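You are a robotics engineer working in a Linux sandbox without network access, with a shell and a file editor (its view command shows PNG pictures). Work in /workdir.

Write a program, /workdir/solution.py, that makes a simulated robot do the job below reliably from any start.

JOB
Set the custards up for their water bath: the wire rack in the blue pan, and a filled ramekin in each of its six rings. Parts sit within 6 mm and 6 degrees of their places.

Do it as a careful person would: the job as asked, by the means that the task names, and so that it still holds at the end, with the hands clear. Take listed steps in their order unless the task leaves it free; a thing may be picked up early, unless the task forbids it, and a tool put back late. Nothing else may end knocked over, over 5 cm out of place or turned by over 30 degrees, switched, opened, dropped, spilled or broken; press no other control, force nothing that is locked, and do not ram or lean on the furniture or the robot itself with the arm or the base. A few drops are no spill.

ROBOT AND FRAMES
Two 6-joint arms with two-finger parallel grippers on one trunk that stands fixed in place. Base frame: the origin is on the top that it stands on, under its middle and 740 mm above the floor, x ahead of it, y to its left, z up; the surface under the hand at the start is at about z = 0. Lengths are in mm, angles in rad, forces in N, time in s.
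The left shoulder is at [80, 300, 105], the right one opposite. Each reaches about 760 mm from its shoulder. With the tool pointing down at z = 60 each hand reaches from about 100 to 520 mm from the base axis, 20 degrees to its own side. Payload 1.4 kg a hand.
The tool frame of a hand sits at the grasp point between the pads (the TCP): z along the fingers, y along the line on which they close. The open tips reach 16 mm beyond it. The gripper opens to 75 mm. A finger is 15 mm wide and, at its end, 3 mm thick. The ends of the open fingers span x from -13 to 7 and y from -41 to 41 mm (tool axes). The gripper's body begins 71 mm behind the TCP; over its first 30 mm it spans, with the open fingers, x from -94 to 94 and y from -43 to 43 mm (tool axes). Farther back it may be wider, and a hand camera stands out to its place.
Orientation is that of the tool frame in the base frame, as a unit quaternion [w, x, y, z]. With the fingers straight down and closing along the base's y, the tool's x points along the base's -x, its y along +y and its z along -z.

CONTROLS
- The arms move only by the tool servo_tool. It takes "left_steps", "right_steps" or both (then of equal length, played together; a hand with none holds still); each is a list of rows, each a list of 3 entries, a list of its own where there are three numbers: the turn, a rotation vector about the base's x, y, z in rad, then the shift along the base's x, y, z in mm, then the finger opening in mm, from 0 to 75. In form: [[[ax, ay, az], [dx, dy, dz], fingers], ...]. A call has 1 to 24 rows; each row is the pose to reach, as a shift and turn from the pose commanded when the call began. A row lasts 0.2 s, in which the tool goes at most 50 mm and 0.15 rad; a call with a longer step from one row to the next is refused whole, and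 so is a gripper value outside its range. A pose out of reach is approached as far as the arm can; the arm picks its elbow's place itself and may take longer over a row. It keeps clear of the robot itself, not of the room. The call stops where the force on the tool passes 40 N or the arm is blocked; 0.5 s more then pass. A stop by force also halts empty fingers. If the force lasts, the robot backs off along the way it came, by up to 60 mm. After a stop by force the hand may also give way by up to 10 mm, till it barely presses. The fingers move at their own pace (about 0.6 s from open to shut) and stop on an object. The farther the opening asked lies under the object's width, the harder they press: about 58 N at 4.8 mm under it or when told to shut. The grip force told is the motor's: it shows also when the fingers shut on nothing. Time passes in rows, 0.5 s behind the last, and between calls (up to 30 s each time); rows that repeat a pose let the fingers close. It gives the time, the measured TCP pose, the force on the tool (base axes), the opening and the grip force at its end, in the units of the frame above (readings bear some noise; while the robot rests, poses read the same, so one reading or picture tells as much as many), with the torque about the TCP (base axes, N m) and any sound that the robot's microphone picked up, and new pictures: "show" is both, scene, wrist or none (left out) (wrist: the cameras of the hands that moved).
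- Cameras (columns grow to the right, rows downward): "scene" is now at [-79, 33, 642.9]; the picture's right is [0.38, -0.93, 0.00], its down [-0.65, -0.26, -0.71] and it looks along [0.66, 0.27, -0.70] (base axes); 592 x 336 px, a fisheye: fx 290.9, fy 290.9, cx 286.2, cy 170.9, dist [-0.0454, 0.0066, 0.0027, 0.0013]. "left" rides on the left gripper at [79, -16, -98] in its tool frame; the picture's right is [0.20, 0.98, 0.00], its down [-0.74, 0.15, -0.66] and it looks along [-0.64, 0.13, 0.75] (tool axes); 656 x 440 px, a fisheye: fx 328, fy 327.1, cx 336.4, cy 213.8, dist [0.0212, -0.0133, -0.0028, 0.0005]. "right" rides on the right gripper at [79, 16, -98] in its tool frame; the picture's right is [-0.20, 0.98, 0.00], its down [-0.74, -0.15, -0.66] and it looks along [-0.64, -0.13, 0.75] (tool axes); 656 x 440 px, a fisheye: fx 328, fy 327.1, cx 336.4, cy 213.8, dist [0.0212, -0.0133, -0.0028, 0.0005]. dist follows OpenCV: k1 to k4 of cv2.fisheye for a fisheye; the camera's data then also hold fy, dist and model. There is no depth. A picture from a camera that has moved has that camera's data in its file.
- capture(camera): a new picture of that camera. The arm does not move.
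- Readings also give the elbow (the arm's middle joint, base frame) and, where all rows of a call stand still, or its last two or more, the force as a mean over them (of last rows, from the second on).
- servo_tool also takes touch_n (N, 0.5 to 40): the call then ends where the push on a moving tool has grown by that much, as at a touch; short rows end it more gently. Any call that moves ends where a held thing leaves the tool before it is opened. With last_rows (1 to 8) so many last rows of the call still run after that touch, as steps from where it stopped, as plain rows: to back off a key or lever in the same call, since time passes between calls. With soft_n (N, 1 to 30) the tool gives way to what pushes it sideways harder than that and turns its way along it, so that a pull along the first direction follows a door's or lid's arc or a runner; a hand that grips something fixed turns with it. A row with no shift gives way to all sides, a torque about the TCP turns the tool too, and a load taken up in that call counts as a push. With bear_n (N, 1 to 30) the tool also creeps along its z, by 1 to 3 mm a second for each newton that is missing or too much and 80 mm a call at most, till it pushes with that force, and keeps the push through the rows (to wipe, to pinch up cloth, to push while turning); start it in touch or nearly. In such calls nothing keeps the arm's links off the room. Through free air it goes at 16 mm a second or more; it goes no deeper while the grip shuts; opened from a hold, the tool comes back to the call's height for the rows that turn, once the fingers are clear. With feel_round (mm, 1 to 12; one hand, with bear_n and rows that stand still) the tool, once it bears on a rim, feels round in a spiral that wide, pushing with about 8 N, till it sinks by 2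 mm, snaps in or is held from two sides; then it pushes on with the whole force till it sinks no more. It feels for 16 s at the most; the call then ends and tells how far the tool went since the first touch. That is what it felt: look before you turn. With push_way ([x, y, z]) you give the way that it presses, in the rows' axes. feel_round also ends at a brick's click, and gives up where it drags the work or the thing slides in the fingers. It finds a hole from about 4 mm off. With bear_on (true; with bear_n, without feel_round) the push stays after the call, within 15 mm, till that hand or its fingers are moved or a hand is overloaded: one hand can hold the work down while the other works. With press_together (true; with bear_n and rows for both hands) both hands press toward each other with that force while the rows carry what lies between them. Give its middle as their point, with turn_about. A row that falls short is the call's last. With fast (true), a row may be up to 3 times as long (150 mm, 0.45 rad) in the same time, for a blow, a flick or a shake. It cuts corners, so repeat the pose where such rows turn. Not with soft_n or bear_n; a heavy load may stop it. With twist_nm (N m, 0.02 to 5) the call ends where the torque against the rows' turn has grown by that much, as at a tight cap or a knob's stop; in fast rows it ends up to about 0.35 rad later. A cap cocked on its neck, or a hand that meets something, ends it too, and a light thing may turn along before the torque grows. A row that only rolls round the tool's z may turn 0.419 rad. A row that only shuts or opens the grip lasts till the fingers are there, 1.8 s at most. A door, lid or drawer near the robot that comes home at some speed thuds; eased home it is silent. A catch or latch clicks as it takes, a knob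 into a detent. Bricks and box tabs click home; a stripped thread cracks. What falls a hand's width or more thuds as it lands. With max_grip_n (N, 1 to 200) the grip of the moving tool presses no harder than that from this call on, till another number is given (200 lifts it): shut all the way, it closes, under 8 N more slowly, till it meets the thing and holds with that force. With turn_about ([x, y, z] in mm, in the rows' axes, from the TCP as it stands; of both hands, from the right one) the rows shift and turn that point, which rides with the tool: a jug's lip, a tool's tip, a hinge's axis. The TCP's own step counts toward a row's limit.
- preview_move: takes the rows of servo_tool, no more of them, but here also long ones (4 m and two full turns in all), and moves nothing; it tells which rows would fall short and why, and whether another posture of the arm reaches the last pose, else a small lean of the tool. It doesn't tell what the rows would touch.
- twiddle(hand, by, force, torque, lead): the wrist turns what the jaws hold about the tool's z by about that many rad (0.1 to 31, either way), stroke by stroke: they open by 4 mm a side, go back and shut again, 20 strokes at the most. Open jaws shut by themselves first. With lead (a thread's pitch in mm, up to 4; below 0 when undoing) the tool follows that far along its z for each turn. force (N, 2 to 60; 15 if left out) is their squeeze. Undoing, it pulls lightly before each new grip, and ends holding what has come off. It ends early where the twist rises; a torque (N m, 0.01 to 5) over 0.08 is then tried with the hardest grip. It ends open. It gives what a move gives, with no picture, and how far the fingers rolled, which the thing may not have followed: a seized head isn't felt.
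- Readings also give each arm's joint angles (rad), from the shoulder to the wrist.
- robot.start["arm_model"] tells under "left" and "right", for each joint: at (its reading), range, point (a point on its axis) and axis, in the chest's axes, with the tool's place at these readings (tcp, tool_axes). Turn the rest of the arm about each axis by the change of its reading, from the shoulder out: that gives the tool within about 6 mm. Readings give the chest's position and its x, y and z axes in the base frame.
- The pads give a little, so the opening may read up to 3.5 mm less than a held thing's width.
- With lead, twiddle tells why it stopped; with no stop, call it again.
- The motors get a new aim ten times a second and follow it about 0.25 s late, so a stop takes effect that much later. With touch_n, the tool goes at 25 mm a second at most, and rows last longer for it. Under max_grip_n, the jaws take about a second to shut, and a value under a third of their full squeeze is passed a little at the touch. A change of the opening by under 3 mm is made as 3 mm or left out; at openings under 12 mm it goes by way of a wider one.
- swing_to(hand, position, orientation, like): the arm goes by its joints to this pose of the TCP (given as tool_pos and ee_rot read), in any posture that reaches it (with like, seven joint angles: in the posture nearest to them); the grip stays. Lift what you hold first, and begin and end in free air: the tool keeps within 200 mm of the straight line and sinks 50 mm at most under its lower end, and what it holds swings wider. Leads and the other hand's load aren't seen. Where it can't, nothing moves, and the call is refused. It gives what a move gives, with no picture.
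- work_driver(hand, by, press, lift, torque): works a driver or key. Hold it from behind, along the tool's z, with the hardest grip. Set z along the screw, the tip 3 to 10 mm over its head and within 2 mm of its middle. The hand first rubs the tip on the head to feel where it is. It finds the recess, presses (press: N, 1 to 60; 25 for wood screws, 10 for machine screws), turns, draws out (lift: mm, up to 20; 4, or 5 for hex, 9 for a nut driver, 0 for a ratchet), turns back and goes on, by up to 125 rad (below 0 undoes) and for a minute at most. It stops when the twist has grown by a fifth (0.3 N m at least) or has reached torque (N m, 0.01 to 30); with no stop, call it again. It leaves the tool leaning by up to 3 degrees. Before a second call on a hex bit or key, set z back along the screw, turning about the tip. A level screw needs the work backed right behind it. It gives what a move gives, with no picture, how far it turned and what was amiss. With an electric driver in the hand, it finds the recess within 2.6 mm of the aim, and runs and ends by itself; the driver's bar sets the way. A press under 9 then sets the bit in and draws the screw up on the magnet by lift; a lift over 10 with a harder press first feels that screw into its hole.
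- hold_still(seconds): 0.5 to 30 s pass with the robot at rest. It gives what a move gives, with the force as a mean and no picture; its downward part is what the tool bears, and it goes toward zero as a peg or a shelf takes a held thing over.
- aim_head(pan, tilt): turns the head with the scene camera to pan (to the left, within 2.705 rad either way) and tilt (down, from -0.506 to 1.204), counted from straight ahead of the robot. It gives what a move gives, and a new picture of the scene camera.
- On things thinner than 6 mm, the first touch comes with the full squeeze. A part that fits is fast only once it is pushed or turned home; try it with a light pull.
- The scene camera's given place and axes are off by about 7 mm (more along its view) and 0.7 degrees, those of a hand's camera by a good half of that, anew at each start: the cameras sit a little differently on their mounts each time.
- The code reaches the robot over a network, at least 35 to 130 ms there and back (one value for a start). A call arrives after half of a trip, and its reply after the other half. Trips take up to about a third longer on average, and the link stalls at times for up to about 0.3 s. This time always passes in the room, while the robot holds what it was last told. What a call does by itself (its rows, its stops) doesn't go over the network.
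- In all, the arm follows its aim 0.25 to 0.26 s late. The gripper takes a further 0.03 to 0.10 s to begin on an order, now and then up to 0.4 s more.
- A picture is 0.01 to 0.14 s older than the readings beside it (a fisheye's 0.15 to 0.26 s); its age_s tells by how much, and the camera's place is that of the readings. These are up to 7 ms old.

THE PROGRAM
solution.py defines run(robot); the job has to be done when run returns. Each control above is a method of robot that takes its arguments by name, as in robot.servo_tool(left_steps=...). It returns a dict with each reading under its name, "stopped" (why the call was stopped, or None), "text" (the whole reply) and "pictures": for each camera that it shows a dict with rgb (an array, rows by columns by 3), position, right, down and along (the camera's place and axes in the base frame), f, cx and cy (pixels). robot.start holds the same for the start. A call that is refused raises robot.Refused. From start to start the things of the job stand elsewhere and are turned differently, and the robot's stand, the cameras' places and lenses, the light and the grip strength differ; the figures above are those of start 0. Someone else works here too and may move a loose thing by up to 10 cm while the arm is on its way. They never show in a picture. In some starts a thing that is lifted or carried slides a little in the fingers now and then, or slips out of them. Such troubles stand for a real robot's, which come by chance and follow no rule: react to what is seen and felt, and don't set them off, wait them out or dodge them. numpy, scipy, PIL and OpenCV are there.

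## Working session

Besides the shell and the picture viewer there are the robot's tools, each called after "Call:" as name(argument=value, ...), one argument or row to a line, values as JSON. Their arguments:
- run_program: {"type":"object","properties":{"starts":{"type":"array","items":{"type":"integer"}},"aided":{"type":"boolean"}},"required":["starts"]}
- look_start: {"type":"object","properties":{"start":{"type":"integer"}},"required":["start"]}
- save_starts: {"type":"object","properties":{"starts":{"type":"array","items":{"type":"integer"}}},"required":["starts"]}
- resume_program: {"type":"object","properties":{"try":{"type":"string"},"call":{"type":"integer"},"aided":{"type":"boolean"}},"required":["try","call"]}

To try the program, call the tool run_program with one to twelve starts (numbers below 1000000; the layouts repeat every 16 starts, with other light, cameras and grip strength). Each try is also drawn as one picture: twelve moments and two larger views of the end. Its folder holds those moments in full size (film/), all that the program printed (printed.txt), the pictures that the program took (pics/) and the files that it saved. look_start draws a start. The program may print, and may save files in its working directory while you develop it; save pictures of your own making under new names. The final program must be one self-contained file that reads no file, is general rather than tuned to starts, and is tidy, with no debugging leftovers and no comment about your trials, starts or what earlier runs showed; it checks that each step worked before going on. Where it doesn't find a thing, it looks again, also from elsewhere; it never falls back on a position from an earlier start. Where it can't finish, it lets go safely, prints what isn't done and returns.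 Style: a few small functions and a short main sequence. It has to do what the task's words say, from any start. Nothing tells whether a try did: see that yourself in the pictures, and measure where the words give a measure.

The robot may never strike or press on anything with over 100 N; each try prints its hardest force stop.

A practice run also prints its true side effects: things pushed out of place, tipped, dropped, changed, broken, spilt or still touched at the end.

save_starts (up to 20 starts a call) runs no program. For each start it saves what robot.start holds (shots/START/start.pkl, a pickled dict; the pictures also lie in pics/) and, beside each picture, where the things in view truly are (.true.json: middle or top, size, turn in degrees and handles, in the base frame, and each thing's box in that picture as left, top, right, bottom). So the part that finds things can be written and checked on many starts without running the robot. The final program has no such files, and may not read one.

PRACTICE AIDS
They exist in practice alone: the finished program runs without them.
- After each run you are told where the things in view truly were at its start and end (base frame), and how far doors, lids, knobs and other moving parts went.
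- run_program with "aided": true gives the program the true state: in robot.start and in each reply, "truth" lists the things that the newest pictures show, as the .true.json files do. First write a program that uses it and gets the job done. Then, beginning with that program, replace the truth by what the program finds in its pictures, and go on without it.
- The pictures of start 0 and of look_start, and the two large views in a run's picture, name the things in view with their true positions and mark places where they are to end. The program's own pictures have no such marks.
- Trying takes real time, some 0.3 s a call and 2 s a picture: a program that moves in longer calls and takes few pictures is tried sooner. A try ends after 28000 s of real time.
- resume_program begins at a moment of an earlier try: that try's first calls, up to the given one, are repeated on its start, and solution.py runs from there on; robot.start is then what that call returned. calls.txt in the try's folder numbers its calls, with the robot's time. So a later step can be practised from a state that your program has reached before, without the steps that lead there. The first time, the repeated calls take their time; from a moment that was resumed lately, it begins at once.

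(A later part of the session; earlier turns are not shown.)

View /workdir/pics/a.png

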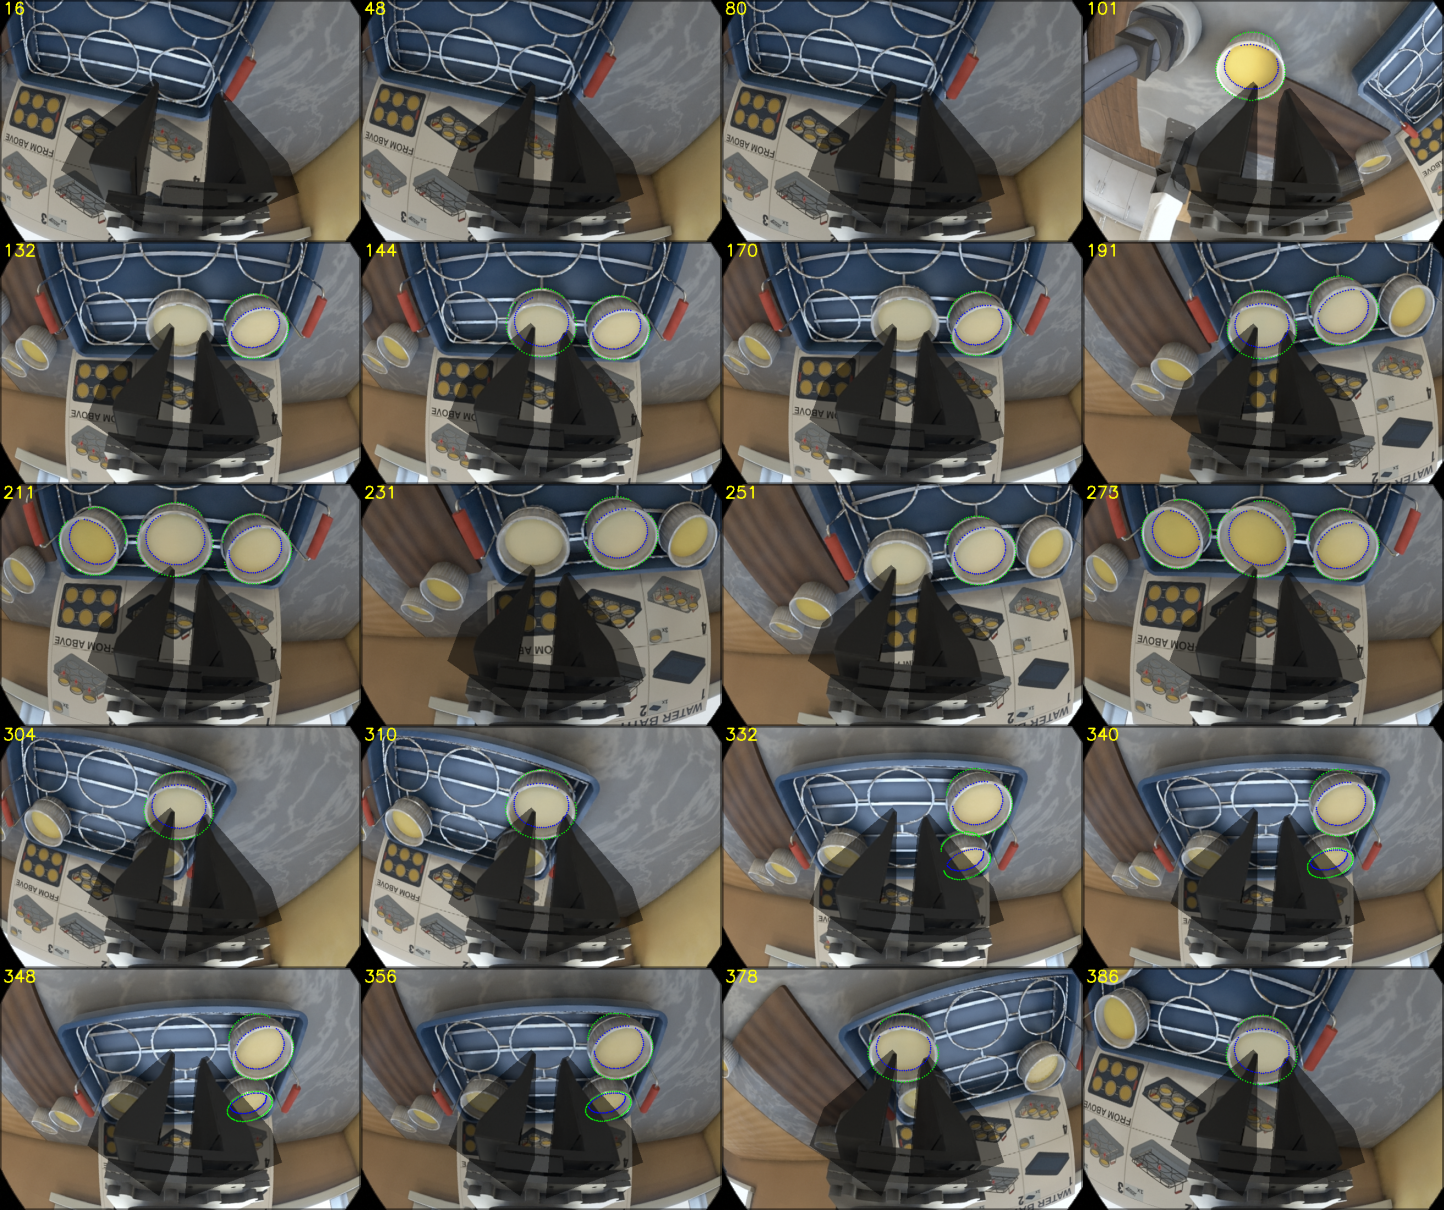

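```bash
cd /workdir && ls && wc -l src/*.py dev/*.py && cat src/p1_geom.py src/p2_vision.py
```

```text
dev
pics
runs
shots
solution.py
src
start0
tab.py
   126 src/p1_geom.py
   345 src/p2_vision.py
   168 src/p3_arm.py
   457 src/p4_task.py
    76 dev/base.py
     7 dev/build.py
    19 dev/cam.py
    36 dev/cupm.py
    53 dev/e1.py
    32 dev/e2.py
    20 dev/e3.py
    26 dev/e4.py
    73 dev/fingerfit.py
    28 dev/kin.py
    39 dev/lib.py
    15 dev/mont.py
    75 dev/rackfit.py
    27 dev/ramfit.py
     8 dev/show.py
    15 dev/t1.py
    39 dev/t10.py
    14 dev/t11.py
    16 dev/t12.py
    20 dev/t13.py
     8 dev/t14.py
     7 dev/t15.py
    13 dev/t16.py
    16 dev/t17.py
    30 dev/t18.py
    11 dev/t19.py
    13 dev/t2.py
    13 dev/t20.py
    14 dev/t21.py
    10 dev/t22.py
    63 dev/t23.py
    17 dev/t24.py
    17 dev/t3.py
    28 dev/t4.py
    14 dev/t5.py
    12 dev/t6.py
    36 dev/t7.py
    30 dev/t8.py
    28 dev/t9.py
    53 dev/tail.py
     4 dev/v.py
  2171 total
"""Set the wire rack in the blue pan, then a filled ramekin in each of its six rings.

The head camera tells roughly where things are. Every grasp and every setting down is
steered by the hand's camera, which fits outline models of the things to its pictures.
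Lengths are in mm, angles in degrees unless named otherwise; poses are 4 x 4 matrices.
"""
from collections import namedtuple
from functools import partial
from itertools import product

import cv2
import numpy as np
from scipy.optimize import least_squares
from scipy.spatial.transform import Rotation

UP = np.array([0.0, 0.0, 1.0])

# Ramekin: the origin is in the middle of its rim.
RIM_R, BEAD_R, CUP_H, TAPER = 44.2, 2.0, 49.0, 5.0
FOOT_R, FOOT_DEPTH, CUSTARD_R, CUSTARD_DEPTH = 40.7, 44.3, 35.9, 16.5
# Rack and pan: the origin is under the middle, x runs along the long side.
RING_R, RING_Z, BAR_Z, HANDLE_X, HANDLE_Z = 44.75, 28.3, 8.7, 156.0, 88.0
RINGS = [np.array([x, y, 0.0]) for y in (54.0, -54.0) for x in (-108.0, 0.0, 108.0)]
SEAT_Z = 57.7
PAN_X, PAN_Y, PAN_H, PAN_FLANGE, PAN_FLOOR = 172.0, 117.0, 50.0, 7.0, 3.5


# ---------------------------------------------------------------- geometry

def unit(v):
    return v / (np.linalg.norm(v, axis=-1, keepdims=True) + 1e-12)


def turn(vector):
    """Pose that turns by a rotation vector given in degrees."""
    pose = np.eye(4)
    pose[:3, :3] = cv2.Rodrigues(np.radians(np.asarray(vector, float)))[0]
    return pose


def shift(vector):
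    pose = np.eye(4)
    pose[:3, 3] = vector
    return pose


def frame(position, axes):
    pose = shift(position)
    pose[:3, :3] = Rotation.from_matrix(np.transpose(axes)).as_matrix()
    return pose


def inverse(pose):
    return np.linalg.inv(pose)


def apply(pose, points):
    return np.asarray(points) @ pose[:3, :3].T + pose[:3, 3]


def rotation_of(pose):
    return Rotation.from_matrix(pose[:3, :3]).as_rotvec(degrees=True)


def nudged(pose, step):
    """The pose turned about its origin by step[:3] and shifted by step[3:], in base axes."""
    return shift(pose[:3, 3] + step[3:]) @ turn(step[:3]) @ shift(-pose[:3, 3]) @ pose


def step_between(start, end):
    return np.r_[rotation_of(end @ inverse(start)), end[:3, 3] - start[:3, 3]]


def level_pose(position, yaw=0.0):
    return shift(position) @ turn(UP * yaw)


def bearing(vector):
    return np.degrees(np.arctan2(vector[1], vector[0]))


def heading_of(pose):
    return bearing(pose[:3, 0])


def facing(pose, heading, period=0.01):
    """The pose turned about its own z, by a multiple of the period, to face the heading."""
    angle = bearing(pose[:3, :3].T @ turn(UP * heading)[:3, 0])
    return pose @ turn(UP * period * round(angle / period))


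def levelled(pose, height):
    return level_pose([*pose[:2, 3], height], heading_of(pose))


def tilt_of(pose):
    return np.degrees(np.arccos(np.clip(pose[2, 2], -1, 1)))


def gap(a, b):
    """Distance between two poses seen from above."""
    return np.linalg.norm(a[:2, 3] - b[:2, 3])


def box_distance(x, y, half_x, half_y):
    return np.maximum(np.abs(x) - half_x, np.abs(y) - half_y)


def polyline(corners, spacing):
    """Points along a line through the corners, and its direction at each."""
    points, along = [], []
    for a, b in zip(np.array(corners[:-1], float), np.array(corners[1:], float)):
        n = max(1, round(np.linalg.norm(b - a) / spacing))
        points.append(a + np.outer((np.arange(n) + 0.5) / n, b - a))
        along.append(np.tile(unit(b - a), (n, 1)))
    return np.vstack(points), np.vstack(along)


def circle(radius, centre, n=48):
    a = np.arange(n) * 2 * np.pi / n
    return radius * np.c_[np.cos(a), np.sin(a), 0 * a] + centre, np.c_[-np.sin(a), np.cos(a), 0 * a]


def joined(curves):
    return tuple(np.vstack(part) for part in zip(*curves))


class Trouble(Exception):
    """A step did not work out."""


# ---------------------------------------------------------------- pictures

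class View:
    """A fisheye picture, the pose of its camera, and a mask of the pixels worth reading."""

    def __init__(self, picture, pose=None):
        self.pose = stated_pose(picture) if pose is None else pose
        self.focal = np.array([picture["f"], picture.get("fy", picture["f"])])
        self.centre = np.array([picture["cx"], picture["cy"]])
        self.lens = np.r_[np.asarray(picture.get("dist", np.zeros(4)))[::-1], 1.0]
        self.rgb = picture["rgb"]
        self.tone = np.log(self.rgb.astype(np.float32) + 12)
        red, green, blue = cv2.split(self.tone)
        self.bright = (red + green + blue) / 3
        self.creamy = 1.6 * green - blue
        self.blue = blue - red
        lit = cv2.blur(self.rgb.max(axis=2), (5, 5)) > 6
        self.clear = cv2.erode(lit.astype(np.uint8), np.ones((7, 7)), borderValue=0)

    @property
    def eye(self):
        return self.pose[:3, 3]

    def pixels(self, points):
        p = (np.asarray(points) - self.eye) @ self.pose[:3, :3]
        radius = np.hypot(p[..., 0], p[..., 1]) + 1e-9
        angle = np.arctan2(radius, p[..., 2])
        scale = angle * np.polyval(self.lens, np.minimum(angle, 1.5) ** 2) / radius
        return self.centre + self.focal * p[..., :2] * scale[..., None]

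    def hide(self, points):
        """Mask out what lies behind the convex hull of these points."""
        hull = cv2.convexHull(np.round(self.pixels(points)).astype(np.int32))
        cv2.fillConvexPoly(self.clear, hull, 0)


def stated_pose(picture):
    return frame(picture["position"], [picture["right"], picture["down"], picture["along"]])


def read(image, pixels, mode=cv2.INTER_LINEAR):
    return cv2.remap(image, pixels.astype(np.float32), None, mode)


# A probe tells, from the picture's values beside a line, how well an edge or a wire runs there.

def wire_probe(view, at, width):
    left, right = at(view.tone, -width / 2 - 1.3), at(view.tone, width / 2 + 1.3)
    cores = [at(view.tone, width * k) for k in (-0.3, 0, 0.3)]
    apart = [np.mean([np.linalg.norm(c - side, axis=2) for c in cores], axis=0) for side in (left, right)]
    return (np.minimum(*apart) - 0.3 * np.linalg.norm(left - right, axis=2)) / 0.2


def rim_probe(view, at, width):
    core = at(view.bright, 0)
    rises = [core - at(view.bright, side * (width / 2 + 1)) for side in (-1, 1)]
    return (np.minimum(*rises) + 0.5 * np.minimum(np.maximum(*rises), 0.3)) / 0.2


def fall(at, image):
    """Drop of the image's value from the inner to the outer side of the line."""
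    return at(image, -1.5) + at(image, -0.7) - at(image, 0.7) - at(image, 1.5)


def custard_probe(view, at, width):
    return fall(at, view.creamy) / 0.4


def enamel_probe(view, at, width):
    onward = np.clip(at(view.blue, 2.5) - at(view.blue, width + 3), 0, 0.3)
    return fall(at, view.blue) / 0.25 * (1 - onward / 0.5)


def china_probe(view, at, width):
    change = fall(at, view.tone)
    return np.linalg.norm(change, axis=2) * np.where(change.sum(axis=2) > 0, 1, 0.6) / 0.6


def finger_probe(view, at, width):
    change = fall(at, view.tone)
    return np.linalg.norm(change, axis=2) * np.where(change.sum(axis=2) < 0, 1, 0.5) / 0.8


# ---------------------------------------------------------------- outlines of the things

# Points of an outline, directions along it, directions to its outer side, probe and width.
Part = namedtuple("Part", "points along outward probe width")


def part(curve, probe, width=0.0, keep=slice(None)):
    points, along = curve[0][keep], curve[1][keep]
    return Part(points, along, np.cross(along, UP), probe, width)


def sight_line(points, eye, z):
    """Where the lines from the points to the eye pass the height z."""
    return points + (eye - points) * (z - points[:, 2:]) / (eye[2] - points[:, 2:])


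def rack_outline(eye):
    wires = [circle(RING_R, ring + UP * RING_Z) for ring in RINGS]
    bars = []
    for s in (-1, 1):
        wires.append(polyline([(-146, s * 102, RING_Z), (146, s * 102, RING_Z)], 8))
        wires.append(polyline([(s * HANDLE_X, -92, RING_Z), (s * HANDLE_X, 92, RING_Z)], 8))
        for t in (-1, 1):
            wires.append(polyline([(s * HANDLE_X, t * 35, z) for z in (RING_Z + 5, HANDLE_Z - 8)], 5))
            bars.append(polyline([(x, s * 54 + t * 20, BAR_Z) for x in (-140, 140)], 12))
    grips = [polyline([(s * HANDLE_X, y, HANDLE_Z) for y in (-22, 22)], 4) for s in (-1, 1)]
    return [part(joined(wires), wire_probe, 2.8), part(joined(bars), wire_probe, 5.5),
            part(joined(grips), wire_probe, 13.0)]


def pan_outline(eye):
    """The pan's silhouette: its flange, or its foot on the sides where that shows beyond the flange."""
    parts = []
    for x, y, z in ((PAN_X, PAN_Y, PAN_H - 0.5), (PAN_X - 5, PAN_Y - 5, 1)):
        sides = [((x, 16 - y), (x, y - 16)), ((x - 16, y), (16 - x, y)),
                 ((-x, y - 16), (-x, 16 - y)), ((16 - x, -y), (x - 16, -y))]
        points, along = joined([polyline([(*a, z), (*b, z)], 5) for a, b in sides])
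        beyond = ((eye - points) * np.cross(along, UP)).sum(axis=1) / (eye[2] - z)
        parts.append(part((points, along), enamel_probe, PAN_FLANGE, beyond < 0.35 if z > 1 else beyond > 0.5))
    return parts


def ramekin_outline(eye):
    """The custard's border and the ramekin's silhouette; from afar, its rim stands in for the silhouette."""
    def radius_at(points, z):
        return np.linalg.norm(sight_line(points, eye, z)[:, :2], axis=1)

    bead, along = circle(RIM_R - BEAD_R, -UP * BEAD_R, 72)
    across = BEAD_R * unit(np.cross(along, eye - bead))
    front = ((eye - bead) * (np.cross(along, UP) - UP * np.radians(TAPER))).sum(axis=1)
    custard = circle(CUSTARD_R, -UP * CUSTARD_DEPTH, 72)
    parts = [part(custard, custard_probe, keep=radius_at(custard[0], -BEAD_R) < RIM_R - 2 * BEAD_R - 1),
             part((bead - across, along), custard_probe, keep=radius_at(bead - across, -CUSTARD_DEPTH) < CUSTARD_R - 1)]
    if np.linalg.norm(eye) > 330:
        return parts + [part((bead + across / 4, along), rim_probe, 3.4)]
    return parts + [part((bead + across, along), china_probe, keep=front < 0),
                    part(circle(FOOT_R, -UP * FOOT_DEPTH, 72), china_probe, keep=front > 8)]


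def bath_outline(cups, eye):
    """What the pan's wall and the ramekins at these poses leave in sight of the rack, and those ramekins."""
    parts = []
    for piece in rack_outline(eye):
        x, y, _ = sight_line(piece.points, eye, PAN_H - PAN_FLOOR).T
        seen = box_distance(x, y, PAN_X - PAN_FLANGE, PAN_Y - PAN_FLANGE) < -2
        for cup, depth in product(cups, (0, 15, 30, 45)):
            centre = cup[:3, 3] - UP * depth
            seen &= (np.linalg.norm(sight_line(piece.points, eye, centre[2]) - centre, axis=1)
                     > RIM_R + 1.5 - depth / 8) | (piece.points[:, 2] > centre[2])
        seen |= piece.points[:, 2] > SEAT_Z
        parts.append(part(piece, piece.probe, piece.width, seen))
    for cup in cups:
        for piece in ramekin_outline(apply(inverse(cup), eye)):
            parts.append(part((apply(cup, piece.points), piece.along @ cup[:3, :3].T), piece.probe, piece.width))
    return parts


FINGER_BACK = [(7.0, 2.5, 16), (8.2, 6.8, -12.2), (8.5, 18.1, -40)]
FINGER_FACE = [(7.0, 0, 16), (-5.1, 0, 16), (-24.3, 0, -10), (-45.6, 0, -42)]


def finger_points(corners, side, opening):
    return (np.array(corners) + [0, opening / 2, 0]) * [1, side, 1]


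def finger_outline(opening):
    """The edges of both fingers that the hand's camera sees against the room, in the tool frame."""
    parts = []
    for side in (-1, 1):
        for corners, outward in ((FINGER_BACK, side), (FINGER_FACE, -side)):
            points, along = polyline(finger_points(corners, side, opening), 3)
            parts.append(Part(points, along, np.tile([0, outward, 0], (len(points), 1)), finger_probe, 0.0))
    return parts


def hide_fingers(view, tool, opening):
    root = [(14, 32, -52), (14, 32, -72), (14, -2, -72), (-48, -2, -72), (9, 4, 18), (-7, -1, 18)]
    for side in (-1, 1):
        view.hide(apply(tool, finger_points(FINGER_BACK + FINGER_FACE + root, side, opening)))


def hide_ramekin(view, pose):
    view.hide(apply(pose, np.vstack([circle(RIM_R + 2, UP)[0], circle(FOOT_R + 1, -UP * CUP_H)[0]])))


# ---------------------------------------------------------------- fitting outlines to pictures

Fit = namedtuple("Fit", "pose match count")
LOOSE, LEVEL, CLOSE, STEADY = (6, 6, 20, 12), (1, 6, 20, 4), (1.5, 2, 8, 6), (0.7, 1, 1.5, 2)
AFAR = (5, 5, 20, 6)


def find_edges(view, pose, piece, spread):
    """For each visible point of the piece: where the picture shows it, the normal there, and a weight."""
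    points = apply(pose, piece.points)
    pixels = view.pixels(points)
    along = unit(view.pixels(apply(pose, piece.points + piece.along)) - pixels)
    normal = along[:, ::-1] * [1, -1]
    outer = view.pixels(apply(pose, piece.points + piece.outward)) - pixels
    normal *= np.where((normal * outer).sum(axis=1) < 0, -1, 1)[:, None]
    width = piece.width * view.focal[0] / np.linalg.norm(points - view.eye, axis=1)[:, None]
    offsets = np.linspace(-2, 2, 41) * max(spread, 2)

    def at(image, aside):
        line = pixels[:, None] + (offsets + aside)[..., None] * normal[:, None]
        return sum(read(image, line + k * along[:, None]) for k in (-1.5, 0, 1.5)) / 3

    answer = piece.probe(view, at, width)
    best = np.argmax(answer * np.exp(-0.5 * (offsets / max(spread, 2)) ** 2), axis=1)
    found = pixels + offsets[best, None] * normal
    seen = read(view.clear, pixels[None], cv2.INTER_NEAREST)[0] > 0
    weight = np.clip(answer[np.arange(len(best)), best] - 0.25, 0, 1) * read(view.clear, found[None], cv2.INTER_NEAREST)[0]
    return piece.points[seen], found[seen], normal[seen], weight[seen]


def fit(view, outline, guess, slack, spread=10.0):
    """Pull an outline onto the picture from a guess that is good to slack (tilt, turn, place, height).

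    Gives the pose, the share of the visible outline that the picture bears out, and its count of points.
    """
    pose, stiffness = guess, np.diag(np.repeat(2 / np.array(slack), [2, 1, 2, 1]))
    for reach in np.r_[np.geomspace(spread * view.focal[0] / np.linalg.norm(guess[:3, 3] - view.eye), 2, 6), 2]:
        pieces = [p for p in outline(apply(inverse(pose), view.eye)) if len(p.points)]
        if not pieces:
            return Fit(guess, 0.0, 0)
        points, found, normal, weight = map(np.concatenate, zip(*[find_edges(view, pose, p, reach) for p in pieces]))

        def misses(candidate):
            return ((view.pixels(apply(candidate, points)) - found) * normal).sum(axis=1)

        slope = np.array([misses(nudged(pose, 0.01 * e)) - misses(pose) for e in np.eye(6)]).T / 0.01
        for _ in range(5):
            miss = misses(pose)
            trust = np.sqrt(weight / (1 + (3 * miss / reach) ** 2))
            rows = np.vstack([slope * trust[:, None], stiffness])
            wanted = -np.r_[miss * trust, stiffness @ step_between(guess, pose)]
            pose = nudged(pose, np.linalg.lstsq(rows, wanted, rcond=None)[0])
    good = np.minimum(2 * weight, 1) * (np.abs(misses(pose)) < 1.5)
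    return Fit(pose, good.sum() / max(len(good), 1), good.sum())


def best_fit(view, outline, guesses, slack, spread=10.0):
    fits = [fit(view, outline, guess, slack, spread) for guess in guesses]
    return max(fits, key=lambda found: found.count * found.match ** 2, default=Fit(np.eye(4), 0.0, 0))


# ---------------------------------------------------------------- searching pictures

def wire_distance(x, y):
    rings = [np.abs(np.hypot(x - ring[0], y - ring[1]) - RING_R) for ring in RINGS]
    return np.min(rings + [np.abs(box_distance(x, y, HANDLE_X, 102))], axis=0)


def thin_lines(view):
    plain = np.log(cv2.medianBlur(view.rgb, 15).astype(np.float32) + 12)
    return np.minimum(np.linalg.norm(view.tone - plain, axis=2), 0.3)


# Seen from above at the height level, a thing's shade is higher where shape(x, y) is below zero
# than in a band around that. size bounds it; yaws are the turns to try; a turn by period leaves it alike.
Thing = namedtuple("Thing", "name outline shade shape band level size yaws period may_tilt")
PAN = Thing("pan", pan_outline, lambda view: np.clip(view.blue, 0, 0.6),
            lambda x, y: np.abs(box_distance(x, y, PAN_X, PAN_Y) + 15) - 15, 25, 45, 235, range(-180, 0, 6), 180, False)
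RACK = Thing("rack", rack_outline, thin_lines,
             lambda x, y: wire_distance(x, y) - 4, 8, RING_Z, 200, range(-90, 90, 3), 180, True)
RAMEKIN = Thing("ramekin", ramekin_outline, lambda view: view.creamy,
                lambda x, y: np.hypot(x, y) - 30, 20, -CUSTARD_DEPTH, 54, [0], 0.01, True)


def candidates(view, thing, centre, radius, count):
    """The level poses within radius of the centre that look most like the thing."""
    cell = 3.0
    span, reach = (np.arange(-(r // cell), r // cell + 1) * cell for r in (radius + thing.size, thing.size))
    x, y = np.meshgrid(span, span)
    ground = centre + np.dstack([x, y, np.full_like(x, thing.level)])
    pixels = view.pixels(ground)
    valid = np.float32(read(view.clear, pixels, cv2.INTER_NEAREST) * (unit(view.eye - ground)[..., 2] > 0.25))
    shade = read(thing.shade(view), pixels) * valid

    def mean_under(mask):
        kernel = np.float32(mask / mask.sum())
        cover = cv2.filter2D(valid, -1, kernel)
        return cv2.filter2D(shade, -1, kernel) / np.maximum(cover, 0.01), np.maximum(cover, 0)

    scores = []
    for yaw in thing.yaws:
        local = np.dstack(np.meshgrid(reach, reach)) @ turn(UP * yaw)[:2, :2]
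        distance = thing.shape(local[..., 0], local[..., 1])
        inner, inner_cover = mean_under(distance < 0)
        outer, outer_cover = mean_under((distance >= 0) & (distance < thing.band))
        scores.append((inner - outer) * np.sqrt(np.minimum(inner_cover, outer_cover)))
    score, yaws, poses = np.array(scores) * (np.hypot(x, y) < radius), np.array(thing.yaws), []
    while len(poses) < count and score.max() > 0:
        k, i, j = np.unravel_index(np.argmax(score), score.shape)
        poses.append(level_pose(centre + [x[i, j], y[i, j], 0], yaws[k]))
        score[np.abs(yaws - yaws[k]) < 15] *= np.hypot(x - x[i, j], y - y[i, j]) > 45
    return poses


def leanings(pose):
    return [nudged(pose, np.r_[x, y, 0, 0, 0, 0]) for x, y in ((0, 0), (11, 0), (-11, 0), (0, 11), (0, -11))]


def around_guess(pose, distance):
    return [shift([x, y, 0]) @ pose for x, y in product((0, -distance, distance), repeat=2)]


def locate(view, thing, guess, radius=40, slack=CLOSE):
    """The pose of a thing last known at the guess; if it is not there, it is sought within the radius."""
    found = fit(view, thing.outline, guess, slack)
    if found.match < 0.8:
        near = [facing(pose, heading_of(guess), thing.period) for pose in candidates(view, thing, guess[:3, 3], radius, 5)]
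        if thing.may_tilt:
            other = best_fit(view, thing.outline, near + leanings(guess), LOOSE)
        else:
            other = best_fit(view, thing.outline, near, LEVEL)
        note("   search", thing.name, found.match, int(found.count), "->", other.match, int(other.count))  # dev
        if other.match > found.match + 0.1 and other.count > found.count:
            found = other
    snap(thing.name, view, [(thing.outline, found.pose)]); note(thing.name, found.match, int(found.count), p6(found.pose), "d", step_between(guess, found.pose))  # dev
    if found.match < 0.6 or found.count < 35:
        raise Trouble(f"cannot see the {thing.name}")
    return facing(found.pose, heading_of(guess), thing.period)


def ramekins_in(view, centre, radius, tries, slack):
    """The poses of the ramekins that the picture shows within the radius of the centre."""
    cups = []
    for guess in candidates(view, RAMEKIN, np.r_[centre[:2], CUP_H + 5], radius, tries):
        found = fit(view, ramekin_outline, guess, slack)
        if 0.25 < found.match < 0.9:
            found = best_fit(view, ramekin_outline, leanings(guess), slack)
        if found.match > 0.72 and found.count > 55 and all(gap(found.pose, cup) > 60 for cup in cups):
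            cups.append(found.pose)
        if found.match > 0.66: note("   cup?", found.match, int(found.count), p6(found.pose))  # dev
    snap("cups", view, [(ramekin_outline, cup) for cup in cups])  # dev
    return cups
```

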